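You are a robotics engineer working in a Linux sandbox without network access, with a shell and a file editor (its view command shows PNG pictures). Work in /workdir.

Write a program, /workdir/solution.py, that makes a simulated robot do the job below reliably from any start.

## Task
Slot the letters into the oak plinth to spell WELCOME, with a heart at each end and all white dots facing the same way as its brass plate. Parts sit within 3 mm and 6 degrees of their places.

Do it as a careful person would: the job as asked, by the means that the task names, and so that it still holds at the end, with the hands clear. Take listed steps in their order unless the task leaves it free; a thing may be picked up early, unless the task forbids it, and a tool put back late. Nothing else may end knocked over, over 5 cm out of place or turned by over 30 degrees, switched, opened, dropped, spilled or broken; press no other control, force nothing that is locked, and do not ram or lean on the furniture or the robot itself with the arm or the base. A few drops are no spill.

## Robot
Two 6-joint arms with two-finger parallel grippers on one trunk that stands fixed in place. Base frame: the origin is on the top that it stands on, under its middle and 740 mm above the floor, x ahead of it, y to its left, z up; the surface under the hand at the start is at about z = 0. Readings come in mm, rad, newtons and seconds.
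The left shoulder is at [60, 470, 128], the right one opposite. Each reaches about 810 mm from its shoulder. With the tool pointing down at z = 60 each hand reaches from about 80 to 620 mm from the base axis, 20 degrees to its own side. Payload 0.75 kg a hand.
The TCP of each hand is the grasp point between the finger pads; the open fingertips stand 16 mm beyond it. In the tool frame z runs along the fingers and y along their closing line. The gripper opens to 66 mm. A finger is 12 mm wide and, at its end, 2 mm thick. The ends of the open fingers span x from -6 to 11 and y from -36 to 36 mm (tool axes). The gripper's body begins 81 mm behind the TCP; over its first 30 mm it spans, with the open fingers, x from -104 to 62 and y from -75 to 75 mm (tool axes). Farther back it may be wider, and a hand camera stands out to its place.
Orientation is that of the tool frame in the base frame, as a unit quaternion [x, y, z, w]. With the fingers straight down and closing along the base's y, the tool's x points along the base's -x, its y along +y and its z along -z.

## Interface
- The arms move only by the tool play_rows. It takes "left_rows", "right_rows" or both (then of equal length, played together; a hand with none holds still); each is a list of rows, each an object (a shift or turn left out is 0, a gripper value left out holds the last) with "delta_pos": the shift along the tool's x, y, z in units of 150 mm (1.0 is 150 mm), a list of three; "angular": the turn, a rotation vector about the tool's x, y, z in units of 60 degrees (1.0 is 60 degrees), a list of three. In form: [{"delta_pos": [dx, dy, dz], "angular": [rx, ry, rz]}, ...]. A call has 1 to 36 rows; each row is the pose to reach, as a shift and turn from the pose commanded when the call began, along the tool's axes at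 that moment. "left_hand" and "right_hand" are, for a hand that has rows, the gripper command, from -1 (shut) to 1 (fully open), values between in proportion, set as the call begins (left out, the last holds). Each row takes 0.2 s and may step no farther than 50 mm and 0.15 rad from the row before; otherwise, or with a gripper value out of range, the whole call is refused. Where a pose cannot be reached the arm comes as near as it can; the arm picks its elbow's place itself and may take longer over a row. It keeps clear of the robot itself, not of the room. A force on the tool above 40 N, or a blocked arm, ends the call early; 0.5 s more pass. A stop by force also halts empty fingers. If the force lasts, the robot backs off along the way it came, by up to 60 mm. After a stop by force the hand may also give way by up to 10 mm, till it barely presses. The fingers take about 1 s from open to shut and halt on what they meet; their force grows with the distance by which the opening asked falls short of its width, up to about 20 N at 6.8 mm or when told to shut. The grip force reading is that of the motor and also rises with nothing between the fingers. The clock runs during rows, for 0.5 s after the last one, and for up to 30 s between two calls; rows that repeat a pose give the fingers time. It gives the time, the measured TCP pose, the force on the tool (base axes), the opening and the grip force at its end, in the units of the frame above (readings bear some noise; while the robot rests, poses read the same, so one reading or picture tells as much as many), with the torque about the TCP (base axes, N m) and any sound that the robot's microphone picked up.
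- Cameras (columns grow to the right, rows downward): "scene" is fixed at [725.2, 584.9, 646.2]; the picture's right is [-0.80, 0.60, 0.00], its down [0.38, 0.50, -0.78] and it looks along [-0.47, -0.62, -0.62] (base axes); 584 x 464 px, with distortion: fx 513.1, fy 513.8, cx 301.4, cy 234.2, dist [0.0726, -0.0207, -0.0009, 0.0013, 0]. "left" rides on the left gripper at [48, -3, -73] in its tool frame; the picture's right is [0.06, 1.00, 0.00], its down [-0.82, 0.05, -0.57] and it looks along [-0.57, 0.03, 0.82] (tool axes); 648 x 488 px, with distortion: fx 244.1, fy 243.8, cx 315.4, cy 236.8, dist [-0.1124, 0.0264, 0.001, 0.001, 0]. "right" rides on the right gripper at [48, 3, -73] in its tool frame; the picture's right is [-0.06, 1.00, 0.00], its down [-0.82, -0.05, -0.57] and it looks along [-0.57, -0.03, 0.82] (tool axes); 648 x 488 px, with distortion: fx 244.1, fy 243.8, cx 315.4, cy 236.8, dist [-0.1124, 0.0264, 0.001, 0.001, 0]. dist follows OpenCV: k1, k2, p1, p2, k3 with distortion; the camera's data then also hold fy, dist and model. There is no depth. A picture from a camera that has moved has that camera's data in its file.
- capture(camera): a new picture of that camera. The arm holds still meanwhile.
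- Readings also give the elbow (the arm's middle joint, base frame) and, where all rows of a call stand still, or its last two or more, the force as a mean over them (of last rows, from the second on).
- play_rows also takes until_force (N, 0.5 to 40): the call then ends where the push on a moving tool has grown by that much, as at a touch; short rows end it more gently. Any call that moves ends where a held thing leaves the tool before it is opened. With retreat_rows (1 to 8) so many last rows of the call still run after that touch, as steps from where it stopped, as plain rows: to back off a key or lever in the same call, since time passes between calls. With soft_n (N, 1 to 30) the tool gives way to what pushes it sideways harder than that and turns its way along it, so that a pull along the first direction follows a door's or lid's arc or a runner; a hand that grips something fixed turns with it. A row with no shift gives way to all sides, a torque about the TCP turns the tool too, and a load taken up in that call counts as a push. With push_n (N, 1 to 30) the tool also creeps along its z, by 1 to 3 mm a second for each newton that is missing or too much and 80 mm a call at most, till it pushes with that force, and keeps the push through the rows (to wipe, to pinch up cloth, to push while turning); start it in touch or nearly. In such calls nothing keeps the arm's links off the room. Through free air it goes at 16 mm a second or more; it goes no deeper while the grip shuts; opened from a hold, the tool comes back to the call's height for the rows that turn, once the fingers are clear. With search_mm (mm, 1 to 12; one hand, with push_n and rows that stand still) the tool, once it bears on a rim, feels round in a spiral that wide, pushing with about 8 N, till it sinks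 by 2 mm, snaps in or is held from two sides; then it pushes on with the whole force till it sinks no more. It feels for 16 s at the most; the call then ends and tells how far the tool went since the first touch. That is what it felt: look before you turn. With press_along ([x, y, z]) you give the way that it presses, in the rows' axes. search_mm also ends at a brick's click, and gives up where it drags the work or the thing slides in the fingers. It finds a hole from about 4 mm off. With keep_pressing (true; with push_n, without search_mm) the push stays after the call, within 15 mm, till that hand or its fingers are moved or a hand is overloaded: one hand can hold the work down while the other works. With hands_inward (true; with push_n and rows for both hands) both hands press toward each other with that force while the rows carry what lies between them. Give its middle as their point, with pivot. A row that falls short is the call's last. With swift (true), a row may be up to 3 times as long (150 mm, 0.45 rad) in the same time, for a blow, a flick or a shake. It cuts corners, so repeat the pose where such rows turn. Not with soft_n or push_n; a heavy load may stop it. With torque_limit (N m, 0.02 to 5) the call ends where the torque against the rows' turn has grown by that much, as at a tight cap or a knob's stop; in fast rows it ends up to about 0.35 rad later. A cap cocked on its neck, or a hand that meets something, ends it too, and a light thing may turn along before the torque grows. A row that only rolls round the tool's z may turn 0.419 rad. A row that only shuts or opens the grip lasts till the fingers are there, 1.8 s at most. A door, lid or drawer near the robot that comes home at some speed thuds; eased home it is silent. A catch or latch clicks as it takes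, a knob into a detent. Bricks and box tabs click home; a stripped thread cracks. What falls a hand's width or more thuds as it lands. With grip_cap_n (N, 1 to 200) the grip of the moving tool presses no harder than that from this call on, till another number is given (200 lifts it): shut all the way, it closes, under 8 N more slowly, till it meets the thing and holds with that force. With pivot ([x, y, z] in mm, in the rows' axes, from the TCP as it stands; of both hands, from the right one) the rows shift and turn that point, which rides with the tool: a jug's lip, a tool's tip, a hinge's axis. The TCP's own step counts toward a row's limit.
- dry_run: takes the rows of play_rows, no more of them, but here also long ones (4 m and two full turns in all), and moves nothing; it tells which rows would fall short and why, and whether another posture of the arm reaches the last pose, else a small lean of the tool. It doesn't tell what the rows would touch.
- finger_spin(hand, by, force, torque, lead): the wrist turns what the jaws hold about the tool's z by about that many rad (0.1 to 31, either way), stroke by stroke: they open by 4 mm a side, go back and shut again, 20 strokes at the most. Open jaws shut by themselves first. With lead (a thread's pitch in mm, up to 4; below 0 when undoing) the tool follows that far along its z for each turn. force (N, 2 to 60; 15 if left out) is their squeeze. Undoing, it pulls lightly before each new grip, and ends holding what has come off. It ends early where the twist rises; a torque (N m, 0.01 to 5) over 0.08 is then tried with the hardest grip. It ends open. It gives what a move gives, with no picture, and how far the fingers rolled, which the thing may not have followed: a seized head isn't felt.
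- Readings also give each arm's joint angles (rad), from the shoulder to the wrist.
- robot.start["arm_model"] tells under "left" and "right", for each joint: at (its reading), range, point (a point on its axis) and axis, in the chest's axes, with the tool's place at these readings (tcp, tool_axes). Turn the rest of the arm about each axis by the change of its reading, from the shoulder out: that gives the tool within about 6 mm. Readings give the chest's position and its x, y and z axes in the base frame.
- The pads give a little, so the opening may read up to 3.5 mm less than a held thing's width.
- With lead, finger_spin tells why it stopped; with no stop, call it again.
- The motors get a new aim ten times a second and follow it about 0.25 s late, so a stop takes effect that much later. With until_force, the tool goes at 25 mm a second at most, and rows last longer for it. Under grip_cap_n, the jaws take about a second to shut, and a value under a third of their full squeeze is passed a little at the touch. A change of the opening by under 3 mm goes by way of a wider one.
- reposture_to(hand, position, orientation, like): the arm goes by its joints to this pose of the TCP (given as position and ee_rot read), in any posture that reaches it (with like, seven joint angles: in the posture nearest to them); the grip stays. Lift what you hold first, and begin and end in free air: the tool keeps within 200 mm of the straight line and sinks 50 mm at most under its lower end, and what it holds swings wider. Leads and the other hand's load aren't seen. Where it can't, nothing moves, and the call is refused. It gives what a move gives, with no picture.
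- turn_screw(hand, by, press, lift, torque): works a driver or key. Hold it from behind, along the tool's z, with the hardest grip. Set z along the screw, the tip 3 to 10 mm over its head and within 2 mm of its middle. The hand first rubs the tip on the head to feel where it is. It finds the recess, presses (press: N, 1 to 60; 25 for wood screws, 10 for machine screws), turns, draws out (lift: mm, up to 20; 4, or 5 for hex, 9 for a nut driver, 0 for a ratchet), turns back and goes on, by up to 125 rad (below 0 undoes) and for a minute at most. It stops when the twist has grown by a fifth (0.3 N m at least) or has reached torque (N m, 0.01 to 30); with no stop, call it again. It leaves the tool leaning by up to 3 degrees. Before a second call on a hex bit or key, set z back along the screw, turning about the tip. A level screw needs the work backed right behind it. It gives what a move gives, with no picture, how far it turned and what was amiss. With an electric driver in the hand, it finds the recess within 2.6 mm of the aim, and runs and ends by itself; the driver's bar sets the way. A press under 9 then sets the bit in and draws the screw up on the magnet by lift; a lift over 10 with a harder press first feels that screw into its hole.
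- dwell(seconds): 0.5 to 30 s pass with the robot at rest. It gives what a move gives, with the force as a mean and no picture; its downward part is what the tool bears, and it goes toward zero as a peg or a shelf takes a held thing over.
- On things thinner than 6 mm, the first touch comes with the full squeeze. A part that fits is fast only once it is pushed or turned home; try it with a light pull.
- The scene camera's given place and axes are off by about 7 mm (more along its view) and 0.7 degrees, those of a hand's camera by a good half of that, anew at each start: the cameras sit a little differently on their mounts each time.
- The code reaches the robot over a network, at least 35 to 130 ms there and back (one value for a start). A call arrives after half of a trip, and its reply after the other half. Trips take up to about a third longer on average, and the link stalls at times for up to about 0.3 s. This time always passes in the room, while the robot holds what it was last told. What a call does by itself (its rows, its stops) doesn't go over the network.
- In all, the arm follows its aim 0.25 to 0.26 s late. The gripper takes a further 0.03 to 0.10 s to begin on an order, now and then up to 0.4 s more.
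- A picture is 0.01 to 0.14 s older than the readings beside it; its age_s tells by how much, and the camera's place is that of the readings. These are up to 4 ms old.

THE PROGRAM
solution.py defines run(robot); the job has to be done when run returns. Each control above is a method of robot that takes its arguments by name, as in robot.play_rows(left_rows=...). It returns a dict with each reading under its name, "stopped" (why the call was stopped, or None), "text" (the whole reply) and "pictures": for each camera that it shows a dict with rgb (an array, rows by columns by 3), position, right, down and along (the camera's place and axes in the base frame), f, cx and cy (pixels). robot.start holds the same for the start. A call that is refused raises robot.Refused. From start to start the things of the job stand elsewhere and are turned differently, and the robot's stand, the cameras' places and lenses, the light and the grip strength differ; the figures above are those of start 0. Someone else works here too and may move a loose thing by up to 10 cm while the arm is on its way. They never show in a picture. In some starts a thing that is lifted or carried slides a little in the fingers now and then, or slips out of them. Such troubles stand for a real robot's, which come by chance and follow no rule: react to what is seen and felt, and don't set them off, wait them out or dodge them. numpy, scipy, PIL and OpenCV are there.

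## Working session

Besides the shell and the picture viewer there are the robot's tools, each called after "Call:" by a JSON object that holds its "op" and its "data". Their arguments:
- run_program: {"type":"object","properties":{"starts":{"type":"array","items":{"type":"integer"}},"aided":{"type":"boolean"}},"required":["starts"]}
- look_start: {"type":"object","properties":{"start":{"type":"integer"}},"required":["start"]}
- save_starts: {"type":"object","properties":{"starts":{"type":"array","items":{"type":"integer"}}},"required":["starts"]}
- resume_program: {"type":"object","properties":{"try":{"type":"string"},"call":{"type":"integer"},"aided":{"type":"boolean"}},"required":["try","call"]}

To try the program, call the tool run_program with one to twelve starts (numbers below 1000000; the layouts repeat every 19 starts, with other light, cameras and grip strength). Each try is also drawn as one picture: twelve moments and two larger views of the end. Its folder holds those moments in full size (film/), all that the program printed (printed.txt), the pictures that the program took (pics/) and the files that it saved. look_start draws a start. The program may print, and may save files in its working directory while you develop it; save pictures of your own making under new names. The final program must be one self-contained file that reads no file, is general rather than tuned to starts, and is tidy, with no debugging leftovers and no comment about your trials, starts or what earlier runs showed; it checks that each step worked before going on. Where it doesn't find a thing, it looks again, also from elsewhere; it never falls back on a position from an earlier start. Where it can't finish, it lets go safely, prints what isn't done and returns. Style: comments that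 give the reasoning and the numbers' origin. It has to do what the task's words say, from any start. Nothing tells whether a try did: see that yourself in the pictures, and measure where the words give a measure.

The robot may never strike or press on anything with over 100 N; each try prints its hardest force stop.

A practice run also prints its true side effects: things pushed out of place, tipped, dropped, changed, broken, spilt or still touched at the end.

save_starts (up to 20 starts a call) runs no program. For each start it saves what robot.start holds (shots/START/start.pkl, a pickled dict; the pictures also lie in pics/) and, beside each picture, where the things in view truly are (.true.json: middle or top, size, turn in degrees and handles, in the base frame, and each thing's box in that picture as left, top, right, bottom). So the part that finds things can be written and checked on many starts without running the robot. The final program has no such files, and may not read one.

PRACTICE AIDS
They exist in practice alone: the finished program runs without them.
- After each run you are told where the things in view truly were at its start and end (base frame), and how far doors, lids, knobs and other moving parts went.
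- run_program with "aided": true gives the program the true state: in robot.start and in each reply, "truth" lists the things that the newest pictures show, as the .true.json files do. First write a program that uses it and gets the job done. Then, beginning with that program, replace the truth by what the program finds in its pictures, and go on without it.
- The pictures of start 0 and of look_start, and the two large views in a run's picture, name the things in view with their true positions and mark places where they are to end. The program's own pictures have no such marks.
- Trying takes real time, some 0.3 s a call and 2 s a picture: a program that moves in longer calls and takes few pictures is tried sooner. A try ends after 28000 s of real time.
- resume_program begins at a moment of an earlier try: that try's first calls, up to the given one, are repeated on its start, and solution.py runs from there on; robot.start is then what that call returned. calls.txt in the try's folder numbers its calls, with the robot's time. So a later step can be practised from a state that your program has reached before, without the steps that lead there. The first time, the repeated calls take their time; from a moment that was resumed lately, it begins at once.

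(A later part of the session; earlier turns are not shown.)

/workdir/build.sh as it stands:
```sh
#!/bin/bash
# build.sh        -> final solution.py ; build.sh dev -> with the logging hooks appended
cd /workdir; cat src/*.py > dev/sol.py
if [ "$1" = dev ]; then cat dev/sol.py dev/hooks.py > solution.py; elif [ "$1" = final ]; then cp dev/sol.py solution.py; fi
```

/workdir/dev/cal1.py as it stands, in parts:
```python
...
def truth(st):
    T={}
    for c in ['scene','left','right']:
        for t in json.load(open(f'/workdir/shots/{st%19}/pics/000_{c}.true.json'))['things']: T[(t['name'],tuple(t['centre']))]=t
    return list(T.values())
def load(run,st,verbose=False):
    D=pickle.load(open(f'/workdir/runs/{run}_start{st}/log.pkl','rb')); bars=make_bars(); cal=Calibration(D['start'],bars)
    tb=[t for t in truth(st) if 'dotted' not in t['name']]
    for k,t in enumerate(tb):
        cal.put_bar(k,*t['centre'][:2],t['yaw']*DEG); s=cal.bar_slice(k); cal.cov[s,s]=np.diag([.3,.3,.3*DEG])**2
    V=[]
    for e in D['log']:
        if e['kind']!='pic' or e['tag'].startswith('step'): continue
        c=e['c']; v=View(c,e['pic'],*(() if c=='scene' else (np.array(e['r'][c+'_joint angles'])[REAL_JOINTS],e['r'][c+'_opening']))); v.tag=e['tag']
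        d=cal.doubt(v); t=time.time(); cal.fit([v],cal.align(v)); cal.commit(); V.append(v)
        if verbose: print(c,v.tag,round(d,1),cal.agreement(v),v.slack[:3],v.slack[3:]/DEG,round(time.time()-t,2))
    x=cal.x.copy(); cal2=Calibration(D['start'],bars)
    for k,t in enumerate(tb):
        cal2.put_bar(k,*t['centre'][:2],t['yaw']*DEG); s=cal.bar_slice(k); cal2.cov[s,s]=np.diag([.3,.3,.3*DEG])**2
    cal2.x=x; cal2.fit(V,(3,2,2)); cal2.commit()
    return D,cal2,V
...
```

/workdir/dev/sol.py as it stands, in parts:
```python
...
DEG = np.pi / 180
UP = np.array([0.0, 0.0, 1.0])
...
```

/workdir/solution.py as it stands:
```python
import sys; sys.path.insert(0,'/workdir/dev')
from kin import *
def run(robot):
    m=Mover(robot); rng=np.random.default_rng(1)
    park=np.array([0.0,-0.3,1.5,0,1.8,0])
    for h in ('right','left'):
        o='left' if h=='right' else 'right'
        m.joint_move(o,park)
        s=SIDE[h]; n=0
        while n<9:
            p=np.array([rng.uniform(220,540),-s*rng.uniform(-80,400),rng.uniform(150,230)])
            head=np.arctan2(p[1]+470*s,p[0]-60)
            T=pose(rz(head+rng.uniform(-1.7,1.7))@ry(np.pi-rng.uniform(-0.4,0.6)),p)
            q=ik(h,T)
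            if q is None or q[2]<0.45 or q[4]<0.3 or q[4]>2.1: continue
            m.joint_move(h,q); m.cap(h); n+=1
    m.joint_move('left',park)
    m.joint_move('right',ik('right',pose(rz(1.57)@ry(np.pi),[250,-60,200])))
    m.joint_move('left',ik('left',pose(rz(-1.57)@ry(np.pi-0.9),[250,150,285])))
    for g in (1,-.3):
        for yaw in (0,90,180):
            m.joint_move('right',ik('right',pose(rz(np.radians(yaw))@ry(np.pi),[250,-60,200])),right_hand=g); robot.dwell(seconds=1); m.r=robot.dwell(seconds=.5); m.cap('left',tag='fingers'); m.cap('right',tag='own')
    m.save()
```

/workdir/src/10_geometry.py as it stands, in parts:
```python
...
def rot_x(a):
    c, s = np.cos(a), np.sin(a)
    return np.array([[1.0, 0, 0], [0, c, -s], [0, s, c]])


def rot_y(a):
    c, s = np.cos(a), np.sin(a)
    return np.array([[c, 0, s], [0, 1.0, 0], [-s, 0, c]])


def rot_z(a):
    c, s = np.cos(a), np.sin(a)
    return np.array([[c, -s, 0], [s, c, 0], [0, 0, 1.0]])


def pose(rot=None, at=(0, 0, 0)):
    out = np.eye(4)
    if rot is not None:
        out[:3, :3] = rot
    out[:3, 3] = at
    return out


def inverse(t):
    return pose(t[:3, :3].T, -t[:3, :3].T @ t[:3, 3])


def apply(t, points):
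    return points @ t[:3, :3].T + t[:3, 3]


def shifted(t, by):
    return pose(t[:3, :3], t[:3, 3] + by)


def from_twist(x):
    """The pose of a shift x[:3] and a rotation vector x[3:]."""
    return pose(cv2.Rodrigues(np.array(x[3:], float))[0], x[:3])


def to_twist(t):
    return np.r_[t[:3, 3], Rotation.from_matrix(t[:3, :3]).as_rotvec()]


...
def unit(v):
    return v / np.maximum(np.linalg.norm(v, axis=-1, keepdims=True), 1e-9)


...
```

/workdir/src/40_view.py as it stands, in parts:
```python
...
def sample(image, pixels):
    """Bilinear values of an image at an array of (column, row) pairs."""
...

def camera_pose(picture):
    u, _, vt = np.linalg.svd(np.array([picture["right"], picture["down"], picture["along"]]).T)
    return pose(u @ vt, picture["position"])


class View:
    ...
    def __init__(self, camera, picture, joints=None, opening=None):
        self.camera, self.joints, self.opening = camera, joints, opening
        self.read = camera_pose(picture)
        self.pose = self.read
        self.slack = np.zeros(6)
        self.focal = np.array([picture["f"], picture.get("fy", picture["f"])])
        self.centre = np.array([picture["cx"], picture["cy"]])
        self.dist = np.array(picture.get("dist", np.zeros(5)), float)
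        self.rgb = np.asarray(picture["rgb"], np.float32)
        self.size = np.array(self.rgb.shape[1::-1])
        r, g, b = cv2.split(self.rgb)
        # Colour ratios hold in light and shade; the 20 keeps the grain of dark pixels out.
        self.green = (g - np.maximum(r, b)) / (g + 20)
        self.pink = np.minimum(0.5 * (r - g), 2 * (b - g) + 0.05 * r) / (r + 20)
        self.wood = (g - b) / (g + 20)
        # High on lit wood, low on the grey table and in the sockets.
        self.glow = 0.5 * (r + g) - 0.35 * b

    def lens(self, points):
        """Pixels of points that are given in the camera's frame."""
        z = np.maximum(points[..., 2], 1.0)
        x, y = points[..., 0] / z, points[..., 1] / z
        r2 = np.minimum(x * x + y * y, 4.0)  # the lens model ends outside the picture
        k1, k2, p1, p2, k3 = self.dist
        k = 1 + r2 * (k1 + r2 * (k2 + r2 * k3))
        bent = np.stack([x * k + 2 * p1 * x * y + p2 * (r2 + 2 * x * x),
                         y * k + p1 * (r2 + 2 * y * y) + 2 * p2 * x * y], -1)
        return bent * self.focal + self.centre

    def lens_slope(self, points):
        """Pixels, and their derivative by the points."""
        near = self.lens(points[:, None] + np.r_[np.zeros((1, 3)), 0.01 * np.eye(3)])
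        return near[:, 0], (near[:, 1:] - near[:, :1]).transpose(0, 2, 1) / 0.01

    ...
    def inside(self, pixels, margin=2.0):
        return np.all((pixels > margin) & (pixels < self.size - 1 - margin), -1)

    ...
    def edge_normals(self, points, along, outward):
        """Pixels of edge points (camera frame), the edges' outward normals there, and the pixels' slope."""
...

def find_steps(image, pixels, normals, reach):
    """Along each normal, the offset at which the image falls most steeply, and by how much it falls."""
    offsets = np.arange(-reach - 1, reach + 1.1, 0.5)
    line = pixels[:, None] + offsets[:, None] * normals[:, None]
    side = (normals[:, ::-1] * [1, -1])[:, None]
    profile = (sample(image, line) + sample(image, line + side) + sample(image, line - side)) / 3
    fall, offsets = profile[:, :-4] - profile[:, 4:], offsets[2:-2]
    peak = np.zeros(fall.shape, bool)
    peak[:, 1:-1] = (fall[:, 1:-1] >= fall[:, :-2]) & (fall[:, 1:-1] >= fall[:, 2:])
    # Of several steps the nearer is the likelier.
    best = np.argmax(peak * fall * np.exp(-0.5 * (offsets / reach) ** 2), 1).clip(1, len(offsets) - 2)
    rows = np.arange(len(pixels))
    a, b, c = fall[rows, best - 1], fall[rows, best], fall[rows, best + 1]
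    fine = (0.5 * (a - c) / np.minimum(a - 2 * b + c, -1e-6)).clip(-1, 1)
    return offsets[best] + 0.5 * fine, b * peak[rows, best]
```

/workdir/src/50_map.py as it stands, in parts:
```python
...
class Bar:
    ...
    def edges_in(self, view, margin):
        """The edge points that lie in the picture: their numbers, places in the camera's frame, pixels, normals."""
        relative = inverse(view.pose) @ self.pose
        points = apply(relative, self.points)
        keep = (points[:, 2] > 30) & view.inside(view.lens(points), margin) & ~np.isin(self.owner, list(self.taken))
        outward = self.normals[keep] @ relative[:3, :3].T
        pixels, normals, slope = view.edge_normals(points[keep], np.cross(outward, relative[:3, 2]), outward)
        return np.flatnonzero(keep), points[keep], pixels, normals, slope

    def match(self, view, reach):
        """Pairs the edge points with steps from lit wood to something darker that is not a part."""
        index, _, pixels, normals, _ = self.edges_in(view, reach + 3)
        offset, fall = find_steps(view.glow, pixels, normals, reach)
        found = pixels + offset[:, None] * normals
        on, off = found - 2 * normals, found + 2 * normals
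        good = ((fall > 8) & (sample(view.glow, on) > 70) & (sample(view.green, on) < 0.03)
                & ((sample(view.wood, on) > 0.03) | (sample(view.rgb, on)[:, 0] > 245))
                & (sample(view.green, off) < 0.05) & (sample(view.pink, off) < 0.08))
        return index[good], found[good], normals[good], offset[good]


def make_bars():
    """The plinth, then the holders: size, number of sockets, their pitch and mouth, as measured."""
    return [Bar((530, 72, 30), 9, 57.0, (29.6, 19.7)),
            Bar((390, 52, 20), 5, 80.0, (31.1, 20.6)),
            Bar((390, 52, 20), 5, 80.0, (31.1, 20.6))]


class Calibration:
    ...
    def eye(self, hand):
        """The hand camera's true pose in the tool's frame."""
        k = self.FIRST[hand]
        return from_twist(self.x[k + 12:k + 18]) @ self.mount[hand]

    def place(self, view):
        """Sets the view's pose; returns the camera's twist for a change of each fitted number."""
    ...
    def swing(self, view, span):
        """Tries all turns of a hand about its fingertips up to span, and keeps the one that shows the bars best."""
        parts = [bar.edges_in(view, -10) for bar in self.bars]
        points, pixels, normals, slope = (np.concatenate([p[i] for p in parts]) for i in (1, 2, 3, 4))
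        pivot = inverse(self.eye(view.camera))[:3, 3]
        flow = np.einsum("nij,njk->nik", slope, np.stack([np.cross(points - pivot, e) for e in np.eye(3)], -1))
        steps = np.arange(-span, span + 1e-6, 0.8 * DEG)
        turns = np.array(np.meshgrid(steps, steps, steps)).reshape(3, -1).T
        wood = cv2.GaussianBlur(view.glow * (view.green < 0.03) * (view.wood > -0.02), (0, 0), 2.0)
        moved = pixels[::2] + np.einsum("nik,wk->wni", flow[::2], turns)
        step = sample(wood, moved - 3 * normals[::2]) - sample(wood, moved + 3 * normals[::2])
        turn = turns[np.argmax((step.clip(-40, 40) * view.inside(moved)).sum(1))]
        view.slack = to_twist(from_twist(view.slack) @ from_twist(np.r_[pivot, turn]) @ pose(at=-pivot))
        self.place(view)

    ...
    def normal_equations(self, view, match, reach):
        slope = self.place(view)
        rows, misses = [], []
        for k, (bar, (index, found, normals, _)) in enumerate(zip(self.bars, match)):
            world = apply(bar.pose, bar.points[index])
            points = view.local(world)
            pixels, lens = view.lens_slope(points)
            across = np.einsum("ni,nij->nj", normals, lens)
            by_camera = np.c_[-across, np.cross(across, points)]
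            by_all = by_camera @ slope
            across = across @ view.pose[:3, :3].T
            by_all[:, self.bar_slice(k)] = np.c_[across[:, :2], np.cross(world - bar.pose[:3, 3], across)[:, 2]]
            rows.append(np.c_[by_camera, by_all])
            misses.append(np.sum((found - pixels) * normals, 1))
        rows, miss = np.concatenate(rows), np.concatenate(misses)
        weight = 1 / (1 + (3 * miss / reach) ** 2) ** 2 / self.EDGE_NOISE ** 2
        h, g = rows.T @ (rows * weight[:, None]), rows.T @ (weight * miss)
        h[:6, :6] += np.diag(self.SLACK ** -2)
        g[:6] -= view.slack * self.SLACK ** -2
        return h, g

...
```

View /workdir/v/a.png

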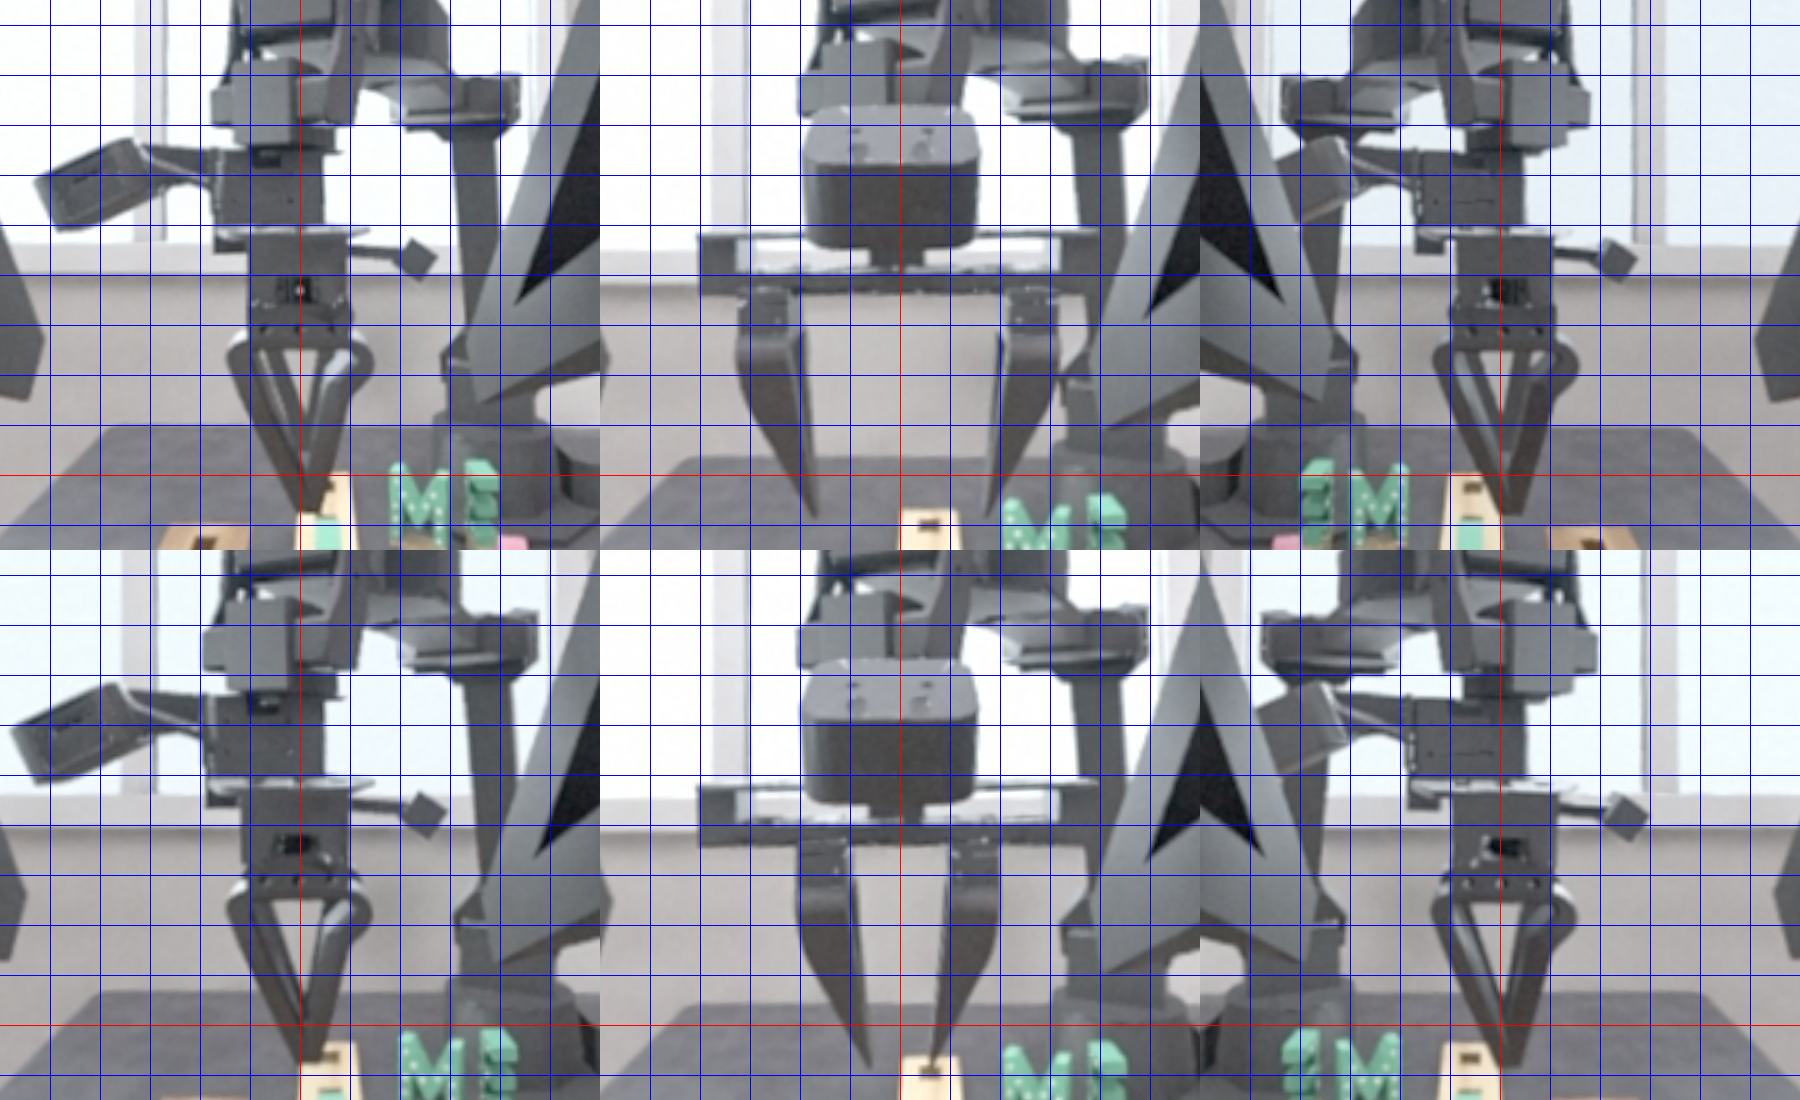

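```bash
cd /workdir
cat > src/30_shapes.py <<'EOF'
# ---------------------------------------------------------------------------
# The parts.  Each is an outline in its x (reading direction) and z (up), 18 mm
# thick along y, with the dots on the -y face and the origin under the tenon.
# The outlines were measured on pictures rectified to the parts' faces.
# ---------------------------------------------------------------------------

HALF_THICK = 9.0
COLLAR_TOP = 19.6
TOP = 79.0
# Tenon and collar.  The tenon's lowest 2.5 mm are bevelled all round, which guides it into a socket.
FOOT = [(-14, 2.5), (-11.5, 0), (11.5, 0), (14, 2.5), (14, 15), (24, 15),
        (24, COLLAR_TOP), (-24, COLLAR_TOP), (-24, 15), (-14, 15)]
SOCKET_DEPTH = 14.0
PAINT, WOOD = 1, 2


def mirrored(right_half):
    """A symmetric outline from its right half, which is listed from the bottom up."""
    return right_half + [(-x, z) for x, z in right_half[::-1] if x]


def oval(x, z, half_width, half_height, first, last):
    angles = np.linspace(first, last, int(abs(last - first) / 14) + 1) * DEG
    return [(x + half_width * np.cos(a), max(z + half_height * np.sin(a), COLLAR_TOP)) for a in angles]


# Counter-clockwise round the paint; a second outline is a hole.
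OUTLINES = {
    "W": [mirrored([(0, 41), (6.5, COLLAR_TOP), (15.7, COLLAR_TOP), (25.6, TOP), (15.7, TOP), (9.8, 45.3),
                    (3.3, 69.3)])],
    "E": [[(-18.6, COLLAR_TOP), (18.6, COLLAR_TOP), (18.6, 30), (-7.2, 30), (-7.2, 44.3), (13.6, 44.3),
           (13.6, 54.3), (-7.2, 54.3), (-7.2, 68.9), (18.6, 68.9), (18.6, TOP), (-18.6, TOP)]],
    "L": [[(-18.6, COLLAR_TOP), (18.6, COLLAR_TOP), (18.6, 30), (-7.2, 30), (-7.2, TOP), (-18.6, TOP)]],
    "C": [oval(0, 49, 22.6, 30, 29, 331) + oval(0, 49, 11.8, 19.6, 323, 37)],
    "O": [oval(0, 49, 22.3, 30, 0, 345), oval(0, 49, 11.8, 19.5, 345, 0)],
    "M": [mirrored([(0, 32.4), (13.7, 53.9), (13.7, COLLAR_TOP), (24, COLLAR_TOP), (24, TOP), (15, TOP),
                    (0, 50.3)])],
    "T": [mirrored([(5.9, COLLAR_TOP), (5.9, 69), (21.8, 69), (21.8, TOP)])],
    "heart": [mirrored([(5, COLLAR_TOP), (12.5, 27.5), (19.5, 35.5), (23, 41.5), (24.3, 48.5), (23, 54.5),
                        (19.5, 59), (15, 61.8), (10, 62.6), (5, 61), (1.5, 57.5), (0, 55.5)])],
}
SYMMETRIC = ("W", "O", "M", "T", "heart")
# The sockets' contents as read from the plate's side, and the one spare letter.
WORD = ("heart", "W", "E", "L", "C", "O", "M", "E", "heart")
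SPARE = "T"


class Shape:
    """A part's solid, with what is needed to find it in pictures."""

    CELL = 0.25
    CORNER = np.array([-40.0, -12.0])

    def __init__(self, name):
        self.name = name
        self.colour = "pink" if name == "heart" else "green"
        self.outlines = [np.array(outline, float) for outline in OUTLINES[name]]
        self.labels = np.zeros((420, 320), np.uint8)
        for label, outlines in ((WOOD, [np.array(FOOT)]), (PAINT, self.outlines)):
            cells = [np.round((o - self.CORNER) / self.CELL * 16).astype(np.int32) for o in outlines]
            cv2.fillPoly(self.labels, cells, label, shift=4)
        solid = self.labels > 0
        self.distance = self.CELL * (ndimage.distance_transform_edt(~solid)
                                     - ndimage.distance_transform_edt(solid)).astype(np.float32)
        self.paint_depth = self.CELL * ndimage.distance_transform_edt(self.labels == PAINT).astype(np.float32)
        self.corners = np.concatenate(self.outlines + [np.array(FOOT)])
        self.half = np.array([np.abs(self.corners[:, 0]).max(), HALF_THICK, self.corners[:, 1].max() / 2])
        self.middle = np.array([0, 0, self.half[2]])
        self.weight_at = self.lift(self.grid(2.0, PAINT, WOOD), [0]).mean(0)
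        self.paint_points = self.lift(self.grid(5.0, PAINT), [-5.5, 5.5])
        self.foot_points = self.lift(self.grid(5.0, WOOD), [-5.5, 5.5])
        face = self.grid(1.5, PAINT)
        self.face_points = face[self.lookup(self.paint_depth, face) > 2.5]
        self.hull = self.corners[cv2.convexHull(self.corners.astype(np.float32), returnPoints=False)[:, 0]]
        self.hull_points = self.lift(self.hull, [-HALF_THICK, HALF_THICK])
        self.make_edges()
        self.make_rests()

    def lookup(self, table, flat):
        """A table's values at points (x, z) of the outline's plane."""
        cells = (flat - self.CORNER) / self.CELL + 0.5
        return table[cells[..., 1].clip(0, 419).astype(int), cells[..., 0].clip(0, 319).astype(int)]

    def grid(self, spacing, *labels):
        flat = np.stack(np.meshgrid(np.arange(-30 + spacing / 2, 30, spacing), np.arange(spacing / 2, 80, spacing)), -1)
        return flat[np.isin(self.lookup(self.labels, flat), labels)]

    @staticmethod
    def lift(flat, depths):
        return np.concatenate([np.insert(np.asarray(flat, float), 1, y, axis=1) for y in depths])

    def clearance(self, points):
        """Roughly how far points, in the part's frame, are outside it."""
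        flat = points[..., ::2]
        near = flat.clip(self.CORNER + 1, self.CORNER + [79, 104])
        a = self.lookup(self.distance, near) + np.linalg.norm(flat - near, axis=-1)
        b = np.abs(points[..., 1]) - HALF_THICK
        return np.hypot(np.maximum(a, 0), np.maximum(b, 0)) + np.minimum(np.maximum(a, b), 0)

    def make_edges(self):
        """Points along all edges: place, direction, the two faces' normals, label, and whether it is convex."""
        rows, across = [], np.array([0, 1.0, 0])
        for label, outline in [(PAINT, o) for o in self.outlines] + [(WOOD, np.array(FOOT, float))]:
            corners = self.lift(outline, [0])
            sides = np.roll(corners, -1, 0) - corners
            normals = np.cross(across, unit(sides))
            for k, (corner, side, normal) in enumerate(zip(corners, sides, normals)):
                if label == WOOD and min(corner[2], corner[2] + side[2]) < 1:
                    continue  # the bevel lies in shadow
                joint = label == PAINT and max(corner[2], corner[2] + side[2]) < COLLAR_TOP + 0.1
                count = max(1, int(round(np.linalg.norm(side) / 4)))
                for point in corner + side * (np.arange(count)[:, None] + 0.5) / count:
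                    if label == WOOD and self.lookup(self.labels, (point + normal)[::2]) == PAINT:
                        continue
                    for y in (-1, 1):
                        rows.append((point + y * HALF_THICK * across, unit(side), y * across,
                                     y * across if joint else normal, -UP if joint else y * across + normal,
                                     label, not joint, joint))
                before = normals[k - 1]
                joint = label == PAINT and corner[2] < COLLAR_TOP + 0.1
                if joint:
                    before, normal = UP, (normal if abs(normal[0]) > abs(before[0]) else before)
                convex = not joint and np.cross(sides[k - 1], side)[1] < 0
                if abs(normal[0]) > 1e-3 or not joint:
                    for y in (-6, -2, 2, 6):
                        rows.append((corner + y * across, across, before, normal,
                                     normal - UP if joint else before + normal, label, convex, joint))
        columns = [np.array(column) for column in zip(*rows)]
        self.edge_at, self.edge_along, self.edge_first, self.edge_second, self.edge_out = columns[:5]
        self.edge_label, self.edge_convex, self.edge_joint = columns[5:]
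        self.edge_sharp = np.sum(self.edge_first * self.edge_second, 1) < 0.6

    def make_rests(self):
        """The poses in which it can lie on the table, turned so that its middle is over the origin; upright first."""
        turns = [np.eye(3), rot_x(np.pi / 2), rot_x(-np.pi / 2)]
        for a, b in zip(self.hull, np.roll(self.hull, -1, 0)):
            length = np.linalg.norm(b - a)
            share = (self.weight_at[::2] - a) @ (b - a) / length ** 2
            turn = rot_y(np.arctan2(*(b - a)[::-1]))
            if length > 8 and 0 < share < 1 and turn[2, 2] < 0.9:
                turns.append(turn)
        self.rests = []
        for turn in turns:
            middle = turn @ self.middle
            self.rests.append(pose(turn, (-middle[0], -middle[1], -(self.hull_points @ turn[2]).min())))

    def cast(self, starts, ways, steps=14):
        """The label that each ray (part's frame, unit direction) meets first, or 0."""
        low, high = self.middle - self.half, self.middle + self.half
        ways = np.where(np.abs(ways) < 1e-6, 1e-6, ways)
        a, b = (low - starts) / ways, (high - starts) / ways
        enter, leave = np.maximum(np.minimum(a, b).max(-1), 0), np.maximum(a, b).min(-1)
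        met = np.zeros(len(ways), np.uint8)
        some = np.flatnonzero(leave > enter)
        reach = enter[some, None] + (leave - enter)[some, None] * np.linspace(0.01, 0.99, steps)
        flat = np.broadcast_to(starts, ways.shape)[some, None, ::2] + reach[..., None] * ways[some, None, ::2]
        labels = self.lookup(self.labels, flat)
        met[some] = labels[np.arange(len(some)), np.argmax(labels > 0, 1)]
        return met


SHAPES = {name: Shape(name) for name in OUTLINES}


# ---------------------------------------------------------------------------
# The gripper, in the tool's frame, as measured with the other hand's camera
# ---------------------------------------------------------------------------

FULL_OPENING = 66.0
# Sections of a finger: z, its span in x, and its span in y beyond half the opening.
FINGER = np.array([(16, -2, 8, 0, 2.5), (0, -6, 11, 0.5, 10), (-20, -16, 17, 3, 22), (-32, -22, 21, 4, 28),
                   (-45, -29, 29, 5, 31), (-57, -25, 25, 6, 32), (-76, -20, 20, 6, 32)], float)
# Rail, camera on its stalk, motor, the block on the far side with its arm, and the wrist: low and high corners.
BODY = np.array([((-22, -78, -98), (26, 78, -76)), ((20, -11, -96), (62, 11, -73)),
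                 ((-36, -36, -166), (22, 36, -97)), ((-104, -26, -134), (-58, 26, -96)),
                 ((-60, -16, -132), (-34, 16, -112)), ((-36, -36, -225), (36, 36, -166))], float)


def finger_sections(opening, heights):
    """The corners of both fingers' sections at these z: 2 fingers x heights x 4 corners x 3."""
    x0, x1, y0, y1 = (np.interp(heights, FINGER[::-1, 0], FINGER[::-1, k]) for k in range(1, 5))
    one = np.stack([np.stack([x, y + opening / 2, heights], -1)
                    for x, y in ((x0, y0), (x1, y0), (x1, y1), (x0, y1))], 1)
    return np.stack([one, one * [1, -1, 1]])


def finger_points(opening):
    """Points on the fingers' skin, close enough that no 10 mm stroke passes between them."""
    corners = finger_sections(opening, np.array([16, 11, 6, 0, -7, -14, -22, -30, -38, -46, -56, -66.0]))
    following = np.roll(corners, -1, 2)
    return np.concatenate([corners, (2 * corners + following)[:, 2:] / 3,
                           (corners + 2 * following)[:, 4:] / 3], 1).reshape(-1, 3)


def box_skin(low, high, spacing):
    axes = [np.linspace(a, b, int(np.ceil((b - a) / spacing)) + 1) for a, b in zip(low, high)]
    points = np.stack(np.meshgrid(*axes), -1).reshape(-1, 3)
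    return points[np.any((points == low) | (points == high), 1)]


BODY_POINTS = np.concatenate([box_skin(low, high, 17.0 if high[2] > -100 else 25.0) for low, high in BODY])


EOF
python3 - <<'EOF'
import re
p='/workdir/src/40_view.py'; s=open(p).read()
a=s.index('        self.rgb = np.asarray'); b=s.index('    def lens(self')
s=s[:a]+'''        self.rgb = np.ascontiguousarray(picture["rgb"], np.uint8)
        self.size = np.array(self.rgb.shape[1::-1])
        self.hidden = self.finger_mask(picture_mount) if False else None

'''.replace("        self.hidden = self.finger_mask(picture_mount) if False else None\n","        self.fingers = np.zeros(self.rgb.shape[:2], np.uint8)\n")+'''    def colours(self, pixels):
        return sample(self.rgb, pixels).astype(np.float32)

    def mask_fingers(self, eye):
        """Marks where the hand's own fingers and rail hide the room."""
        sections = finger_sections(self.opening, np.linspace(16, -76, 24))
        pieces = [finger[k:k + 2].reshape(-1, 3) for finger in sections for k in range(23)]
        pieces += [box_skin((-22, y, -98), (26, y + 26, -76), 6.0) for y in range(-78, 78, 26)]
        for piece in pieces:
            points = apply(inverse(eye), piece)
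            points = points[points[:, 2] > 8]
            if len(points) > 2:
                cv2.fillConvexPoly(self.fingers, cv2.convexHull(self.lens(points).round().astype(np.int32)), 1)
        self.fingers = cv2.dilate(self.fingers, np.ones((9, 9), np.uint8))

    def shows(self, points, margin=2.0):
        """Which of these points, in the camera's frame, are in the picture and not behind a finger."""
        pixels = self.lens(points)
        return (points[..., 2] > 20) & self.inside(pixels, margin) & (sample(self.fingers, pixels) == 0)

'''+s[b:]
s=s.replace('''def camera_pose(picture):''','''# Shares of a colour hold in light and shade; the 20 keeps the grain of dark pixels out.
def greenness(c):
    return (c[..., 1] - np.maximum(c[..., 0], c[..., 2])) / (c[..., 1] + 20)


def pinkness(c):
    r, g, b = c[..., 0], c[..., 1], c[..., 2]
    return np.minimum(0.5 * (r - g), 2 * (b - g) + 0.15 * r) / (r + 20)


def woodness(c):
    return np.minimum(c[..., 1] - c[..., 2], 3 * (c[..., 0] - c[..., 1]) + 15) / (c[..., 1] + 20)


def is_paint(colour, c):
    """Both limits lie about midway between the palest paint and the most tinted table."""
    return greenness(c) > 0.07 if colour == "green" else pinkness(c) > 0.085


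def any_paint(c):
    return is_paint("green", c) | is_paint("pink", c)


# Mixes of red, green and blue that are high on a thing and low round it.  Being linear, they
# put a blurred edge at its true place.
GLOW = np.array([0.5, 0.5, -0.35], np.float32)
TINT = {"green": np.array([-0.6, 1.0, -0.4], np.float32), "pink": np.array([0.55, -1.2, 0.65], np.float32)}


def camera_pose(picture):''')
a=s.index('def find_steps')
s=s[:a]+'''def find_steps(view, mix, pixels, normals, reach):
    """Along each normal, the offset and size of the steepest fall of a colour mix (None: of any change)."""
    offsets = np.arange(-reach - 1, reach + 1.1, 0.5)
    line = pixels[:, None] + offsets[:, None] * normals[:, None]
    side = (normals[:, ::-1] * [1, -1])[:, None]
    profile = view.colours(np.stack([line - side, line, line + side])).mean(0)
    fall, offsets = profile[:, :-4] - profile[:, 4:], offsets[2:-2]
    fall = np.linalg.norm(fall, axis=-1) if mix is None else fall @ mix
    peak = np.zeros(fall.shape, bool)
    peak[:, 1:-1] = (fall[:, 1:-1] >= fall[:, :-2]) & (fall[:, 1:-1] >= fall[:, 2:])
    # Of several steps the nearer is the likelier.
    best = np.argmax(peak * fall * np.exp(-0.5 * (offsets / reach) ** 2), 1).clip(1, len(offsets) - 2)
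    rows = np.arange(len(pixels))
    a, b, c = fall[rows, best - 1], fall[rows, best], fall[rows, best + 1]
    fine = (0.5 * (a - c) / np.minimum(a - 2 * b + c, -1e-6)).clip(-1, 1)
    return offsets[best] + 0.5 * fine, b * peak[rows, best]


'''
open(p,'w').write(s)
p='/workdir/src/50_map.py'; s=open(p).read()
s=s.replace("find_steps(view.glow, pixels","find_steps(view, GLOW, pixels")
a=s.index("        on, off = found - 2"); b=s.index("        return index[good], found[good]")
s=s[:a]+'''        on, off = view.colours(found - 2 * normals), view.colours(found + 2 * normals)
        # A holder's top may be burnt out to white.
        good = (fall > 8) & (on @ GLOW > 70) & ((woodness(on) > 0.03) | (on[:, 0] > 245)) & ~any_paint(off)
'''+s[b:]
s=s.replace("keep = (points[:, 2] > 30) & view.inside(view.lens(points), margin) & ~np.isin","keep = view.shows(points, margin) & ~np.isin")
s=s.replace('''        wood = cv2.GaussianBlur(view.glow * (view.green < 0.03) * (view.wood > -0.02), (0, 0), 2.0)
''','''        wood = cv2.GaussianBlur(lit_wood(view.rgb), (0, 0), 2.0)
''')
s=s.replace('''def make_bars():''','''def lit_wood(rgb):
    colours = rgb.astype(np.float32)
    return (colours @ GLOW) * ~any_paint(colours) * (woodness(colours) > -0.02)


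def make_bars():''')
open(p,'w').write(s)
EOF
cat > src/60_fit.py <<'EOF'
# ---------------------------------------------------------------------------
# Fitting a part to pictures
# ---------------------------------------------------------------------------

def behind_bars(bars, eye, points):
    """Which points (base frame) a bar hides from this eye."""
    hidden = np.zeros(len(points), bool)
    low = np.flatnonzero(points[:, 2] < 30)
    for bar in bars if len(low) else ():
        to_bar = inverse(bar.pose)
        starts = apply(to_bar, points[low]) - [0, 0, bar.top / 2]
        ways = apply(to_bar, eye) - [0, 0, bar.top / 2] - starts + 1e-9
        a, b = (-bar.size / 2 - starts) / ways, (bar.size / 2 - starts) / ways
        hidden[low] |= np.maximum(a, b).min(1) > np.maximum(np.minimum(a, b).max(1), 0)
    return hidden


def in_sight(view, bars, points, eye=None):
    """Which points (base frame) neither a bar nor a finger hides.  eye: the camera's pose on a hand that holds them."""
    local = view.local(points)
    seen = view.shows(local)
    if eye is not None:  # the camera looks along the gap, so the fingers hide nothing in it
        seen |= (np.abs(apply(eye, local)[:, 1]) < view.opening / 2 + 3) & view.inside(view.lens(local))
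    return seen & ~behind_bars(bars, view.pose[:3, 3], points)


def match_part(shape, at, view, bars, reach, eye=None):
    """Pairs a part's visible edges with steps in the picture.

    Returns the edges' numbers, the steps' pixels, normals and offsets, whether each is on
    the paint's rim, and how many rim points were sought.
    """
    sight = unit(apply(inverse(at), view.pose[:3, 3]) - shape.edge_at)
    first, second = np.sum(sight * shape.edge_first, 1), np.sum(sight * shape.edge_second, 1)
    contour = shape.edge_convex & (first * second < 0)
    # Faces seen at under 8 degrees are too thin in the picture to tell their two edges apart.
    crease = (shape.edge_sharp | shape.edge_joint) & (np.minimum(first, second) > 0.14)
    rim = (shape.edge_label == PAINT) & (contour | crease & shape.edge_joint)
    index = np.flatnonzero(rim if reach > 3 else contour | crease)
    beside = shape.edge_at[index] + 0.4 * (shape.edge_first + shape.edge_second)[index]
    free = shape.cast(beside, sight[index]) == 0
    rim = rim[index] & (shape.edge_joint[index] | (shape.cast(beside, -sight[index]) != PAINT))
    free &= in_sight(view, bars, apply(at, shape.edge_at[index]), eye) & (rim | (reach <= 3))
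    index, rim = index[free], rim[free]
    relative = inverse(view.pose) @ at
    rot = relative[:3, :3]
    pixels, normals, _ = view.edge_normals(apply(relative, shape.edge_at[index]),
                                           shape.edge_along[index] @ rot.T, shape.edge_out[index] @ rot.T)
    offset, fall = np.zeros(len(index)), np.zeros(len(index))
    for some, mix in ((rim, TINT[shape.colour]), (~rim, None)):
        if some.any():
            offset[some], fall[some] = find_steps(view, mix, pixels[some], normals[some], reach)
    found = pixels + offset[:, None] * normals
    on, off = (is_paint(shape.colour, view.colours(found + k * normals)) for k in (-1.5, 3.0))
    good = np.where(rim, (fall > 5) & on & ~off, fall > 15)
    return index[good], found[good], normals[good], offset[good], rim[good], int(rim.sum())


def fit_part(shape, at, views, bars, spread, reaches, prior=None, eye=None):
    """Moves a part's pose onto its edges in the views.

    spread: 6 x 6 square root of the covariance of its twist from the prior pose, about its
    middle and in the base's axes.  Returns the pose and the share of its rim that was found.
    """
    prior = at if prior is None else prior
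    loose = np.linalg.inv(spread @ spread.T)
    share = 0.0
    for reach in reaches:
        matches = [match_part(shape, at, view, bars, reach, eye) for view in views]
        for _ in range(2):
            middle = apply(at, shape.middle)
            back = np.r_[apply(prior, shape.middle) - middle, to_twist(pose(prior[:3, :3] @ at[:3, :3].T))[3:]]
            info, pull, close = loose.copy(), loose @ back, 0
            for view, (index, found, normals, _, rim, _) in zip(views, matches):
                world = apply(at, shape.edge_at[index])
                pixels, lens = view.lens_slope(view.local(world))
                across = np.einsum("ni,nij->nj", normals, lens) @ view.pose[:3, :3].T
                rows = np.c_[across, np.cross(world - middle, across)]
                miss = np.sum((found - pixels) * normals, 1)
                weight = np.where(rim, 1.0, 0.5) / (1 + (2 * miss / reach) ** 2) ** 2
                info += rows.T @ (rows * weight[:, None])
                pull += rows.T @ (weight * miss)
                close += np.sum(rim & (np.abs(miss) < 1.2))
            at = shifted(from_twist(np.linalg.solve(info, pull)) @ shifted(at, -middle), middle)
        share = close / max(sum(match[5] for match in matches), 10)
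    return at, share


def spread_of(*sigmas):
    """The spread for fit_part from three sigmas in mm and three in degrees."""
    return np.diag(np.array(sigmas, float) * [1, 1, 1, DEG, DEG, DEG])


ANY_WAY = spread_of(10, 10, 6, 10, 10, 20)
ON_TABLE = spread_of(10, 10, 0.05, 0.05, 0.05, 20)


EOF
./build.sh; sed -i "s/; v.tag=e\['tag'\]/; v.tag=e['tag']; c=='scene' or v.mask_fingers(cal.eye(c))/" dev/cal1.py
cat >> dev/cal1.py <<'EOF'
NAME={'dotted heart':'heart','dotted double-you letter':'W','dotted ee letter':'E','dotted ell letter':'L','dotted cee letter':'C','dotted oh letter':'O','dotted em letter':'M','dotted tee letter':'T'}
EOF
cat > dev/shapefit.py <<'EOF'
from cal1 import *
acc={}; col={}
for run,st in (('004',0),('004',6),('004',12),('006',9),('006',10),('007',8)):
    D,cal,V=load(run,st); V=[v for v in V if v.camera!='scene' and v.tag not in('grip','fingers','own')]; del D
    if st==9: cv2.imwrite('/workdir/v/b.png',np.hstack([np.where(cv2.Canny(v.fingers*255,9,9)[...,None]>0,255,v.rgb[...,::-1]) for v in (V[0],V[-1])]))
    for t in truth(st):
        if 'dotted' not in t['name'] or t['tilt']: continue
        sh=SHAPES[NAME[t['name']]]; z=t['centre'][2]-(31 if sh.name=='heart' else 40); T0=pose(rot_z(t['yaw']*DEG),t['centre'][:2]+[z])
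        W=[v for v in V if np.linalg.norm(v.pose[:3,3]-T0[:3,3])<330 and v.shows(v.local(apply(T0,sh.middle)[None]))[0]]
        if len(W)<3: continue
        t0=time.time(); T,s=fit_part(sh,T0,W,cal.bars,ANY_WAY,(4,3,2)); x=to_twist(inverse(T0)@T)
        if st in(0,9): print(st,sh.name,len(W),round(s,2),x[:3],x[3:]/DEG,round(time.time()-t0,2))
        T,s=fit_part(sh,T0,W,cal.bars,ON_TABLE,(4,3,2))
        for v in W:
            i,f,n,o,rim,_=match_part(sh,T,v,cal.bars,3)
            rel=inverse(v.pose)@T; u,J=v.lens_slope(apply(rel,sh.edge_at[i])); a=np.einsum('ni,nij->nj',n,J)@rel[:3,:3]
            acc.setdefault(sh.name,[]).append((i,a,o,rim))
pickle.dump(acc,open('/tmp/acc.pkl','wb'))
for name,L in acc.items():
    sh=SHAPES[name]; i,a,o,rim=(np.concatenate([l[k] for l in L]) for k in range(4)); P=sh.edge_at[i]
    segs=[(o_[k],o_[(k+1)%len(o_)]) for o_ in sh.outlines+[np.array(FOOT,float)] for k in range(len(o_))]
    A=np.zeros((len(i),len(segs)+2)); cap=np.abs(P[:,1])>8.9; A[:,-1]=rim; A[:,-2]=a[:,1]*np.sign(P[:,1])*cap; ok=cap&(np.abs(o)<1.5)
    for k,(p,q) in enumerate(segs):
        d=q-p; l=np.linalg.norm(d)+1e-9; d=d/l; nn=np.array([d[1],-d[0]]); r=P[:,::2]-p
        on=(np.abs(r@nn)<1e-3)&(r@d>0)&(r@d<l)&((sh.edge_label[i]==WOOD)==(k>=len(segs)-len(FOOT))); A[on,k]=a[on][:,::2]@nn
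    A=A[ok]; x=np.linalg.solve(A.T@A+np.eye(A.shape[1])*2,A.T@o[ok])
    print(name,'thick',round(x[-2],2),'bias',round(x[-1],2),'rms',round(np.std(o[ok]-A@x),2),' '.join('(%.0f,%.0f):%.1f'%(*(p+q)/2,v) for (p,q),v in zip(segs,x) if abs(v)>.3))
print({n:[np.round(np.degrees(np.arccos(r[2,2]))) for r in s.rests] for n,s in SHAPES.items()},len(BODY_POINTS),len(finger_points(30)))
EOF
python3 dev/shapefit.py | sed 's/np.float64//g'
```

```text
0 heart 6 0.88 [ 0.44 -0.53  0.31] [-0.24  0.08  0.25] 0.03
0 W 7 0.89 [0.24 0.4  0.08] [-0.05 -0.01  0.59] 0.04
0 E 8 0.93 [-0.31 -0.06  0.24] [-0.01  0.12  0.07] 0.04
0 L 15 0.97 [0.19 0.74 0.56] [ 0.13 -0.22  0.17] 0.07
0 C 12 0.94 [-0.79  0.45  0.2 ] [0.07 0.23 0.07] 0.05
0 O 12 0.94 [0.31 0.91 0.53] [ 0.13 -0.25 -0.01] 0.04
0 M 3 0.93 [0.17 1.14 0.79] [ 0.07 -0.12  0.07] 0.01
0 E 11 0.89 [-0.58 -0.47  0.46] [-0.13 -0.1   0.4 ] 0.04
0 heart 13 0.62 [-0.12  0.15  0.  ] [ 0.04 -0.   -0.12] 0.06
0 T 11 0.98 [ 0.16 -0.17  0.25] [-0.14 -0.03 -0.1 ] 0.06
9 heart 7 0.93 [0.2  0.12 0.04] [-0.64 -0.4   0.35] 0.05
9 W 4 0.83 [0.04 0.03 0.53] [-0.   -0.14  0.47] 0.03
9 E 10 0.82 [-0.4   0.54  0.2 ] [-0.11 -0.08 -0.  ] 0.07
9 L 8 0.97 [0.42 0.77 0.09] [ 0.06 -0.13 -0.24] 0.05
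9 C 10 0.82 [ 0.19  0.37 -0.37] [-0.24  0.11 -0.6 ] 0.06
9 O 8 0.89 [ 0.36 -0.41 -0.16] [-0.23 -0.52 -0.34] 0.06
9 E 6 0.85 [-0.21  0.16  0.17] [-0.26  0.11  0.19] 0.07
9 heart 10 0.69 [0.53 0.15 0.31] [-0.08 -0.22  0.06] 0.06
9 T 4 0.89 [ 0.63 -0.07 -0.11] [-0.34 -0.02  0.28] 0.03
heart thick 0.02 bias 0.01 rms 0.46 (21,57):0.4 (17,60):0.4 (12,62):0.4 (-12,62):0.3 (-17,60):0.4 (-21,57):0.3 (19,15):0.6 (-19,15):0.4
W thick -0.05 bias 0.02 rms 0.48 (21,79):0.4 (0,69):0.4 (-21,79):0.3 (24,17):-0.5 (-19,15):0.3
E thick -0.02 bias -0.01 rms 0.46 (3,54):0.6 (6,69):0.4 (19,15):0.5 (0,20):-0.4 (-19,15):0.6
L thick -0.03 bias 0.02 rms 0.42 (19,15):0.6 (0,20):-0.5 (-19,15):0.6
C thick -0.03 bias -0.02 rms 0.47 (4,78):0.4 (-1,79):0.4 (-7,77):0.3 (-20,35):0.4 (-16,29):0.5 (-12,24):0.7 (-7,21):0.5 (9,22):0.8 (14,26):0.6 (18,31):0.4 (15,36):-0.4 (3,30):-0.4 (1,30):-0.4 (-2,30):-0.4 (-5,31):-0.3 (-11,56):0.3 (-10,60):0.4 (-8,64):0.3 (-5,67):0.5 (-2,68):0.5 (1,68):0.6 (3,68):0.6 (6,66):0.5 (8,63):0.3 (15,62):0.6 (-24,17):-0.3
O thick -0.04 bias -0.02 rms 0.46 (22,53):0.5 (21,60):0.4 (18,66):0.4 (14,72):0.3 (9,76):0.3 (-1,79):0.3 (-12,74):0.3 (-16,69):0.3 (-19,63):0.4 (-21,57):0.4 (-22,49):0.4 (-21,42):0.6 (-19,35):0.6 (-16,29):0.6 (-12,24):0.8 (-7,21):0.7 (9,22):1.1 (14,26):0.8 (18,31):0.5 (20,38):0.6 (22,45):0.6 (-12,49):0.4 (-11,54):0.5 (-10,58):0.4 (-9,62):0.4 (-6,65):0.4 (-4,67):0.4 (-1,68):0.5 (2,68):0.3 (9,60):0.4 (12,51):0.3 (19,15):0.4 (-24,17):-0.4 (-19,15):0.3
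M thick 0.08 bias 0.0 rms 0.38 (-8,65):0.3 (-19,20):-0.3 (-14,37):-0.3 (19,15):0.5
T thick 0.02 bias -0.28 rms 0.46 (0,79):0.4 (-14,69):0.4
{'W': [(0.0), (90.0), (90.0), (180.0), (89.0), (89.0)], 'E': [(0.0), (90.0), (90.0), (95.0), (180.0), (95.0)], 'L': [(0.0), (90.0), (90.0), (118.0), (95.0), (51.0), (51.0)], 'C': [(0.0), (90.0), (90.0), (96.0), (93.0), (51.0)], 'O': [(0.0), (90.0), (90.0), (93.0), (93.0)], 'M': [(0.0), (90.0), (90.0), (180.0), (90.0), (90.0)], 'T': [(0.0), (90.0), (90.0), (92.0), (180.0), (92.0)], 'heart': [(0.0), (90.0), (90.0), (180.0), (89.0), (51.0), (51.0), (89.0)]} 422 240
```

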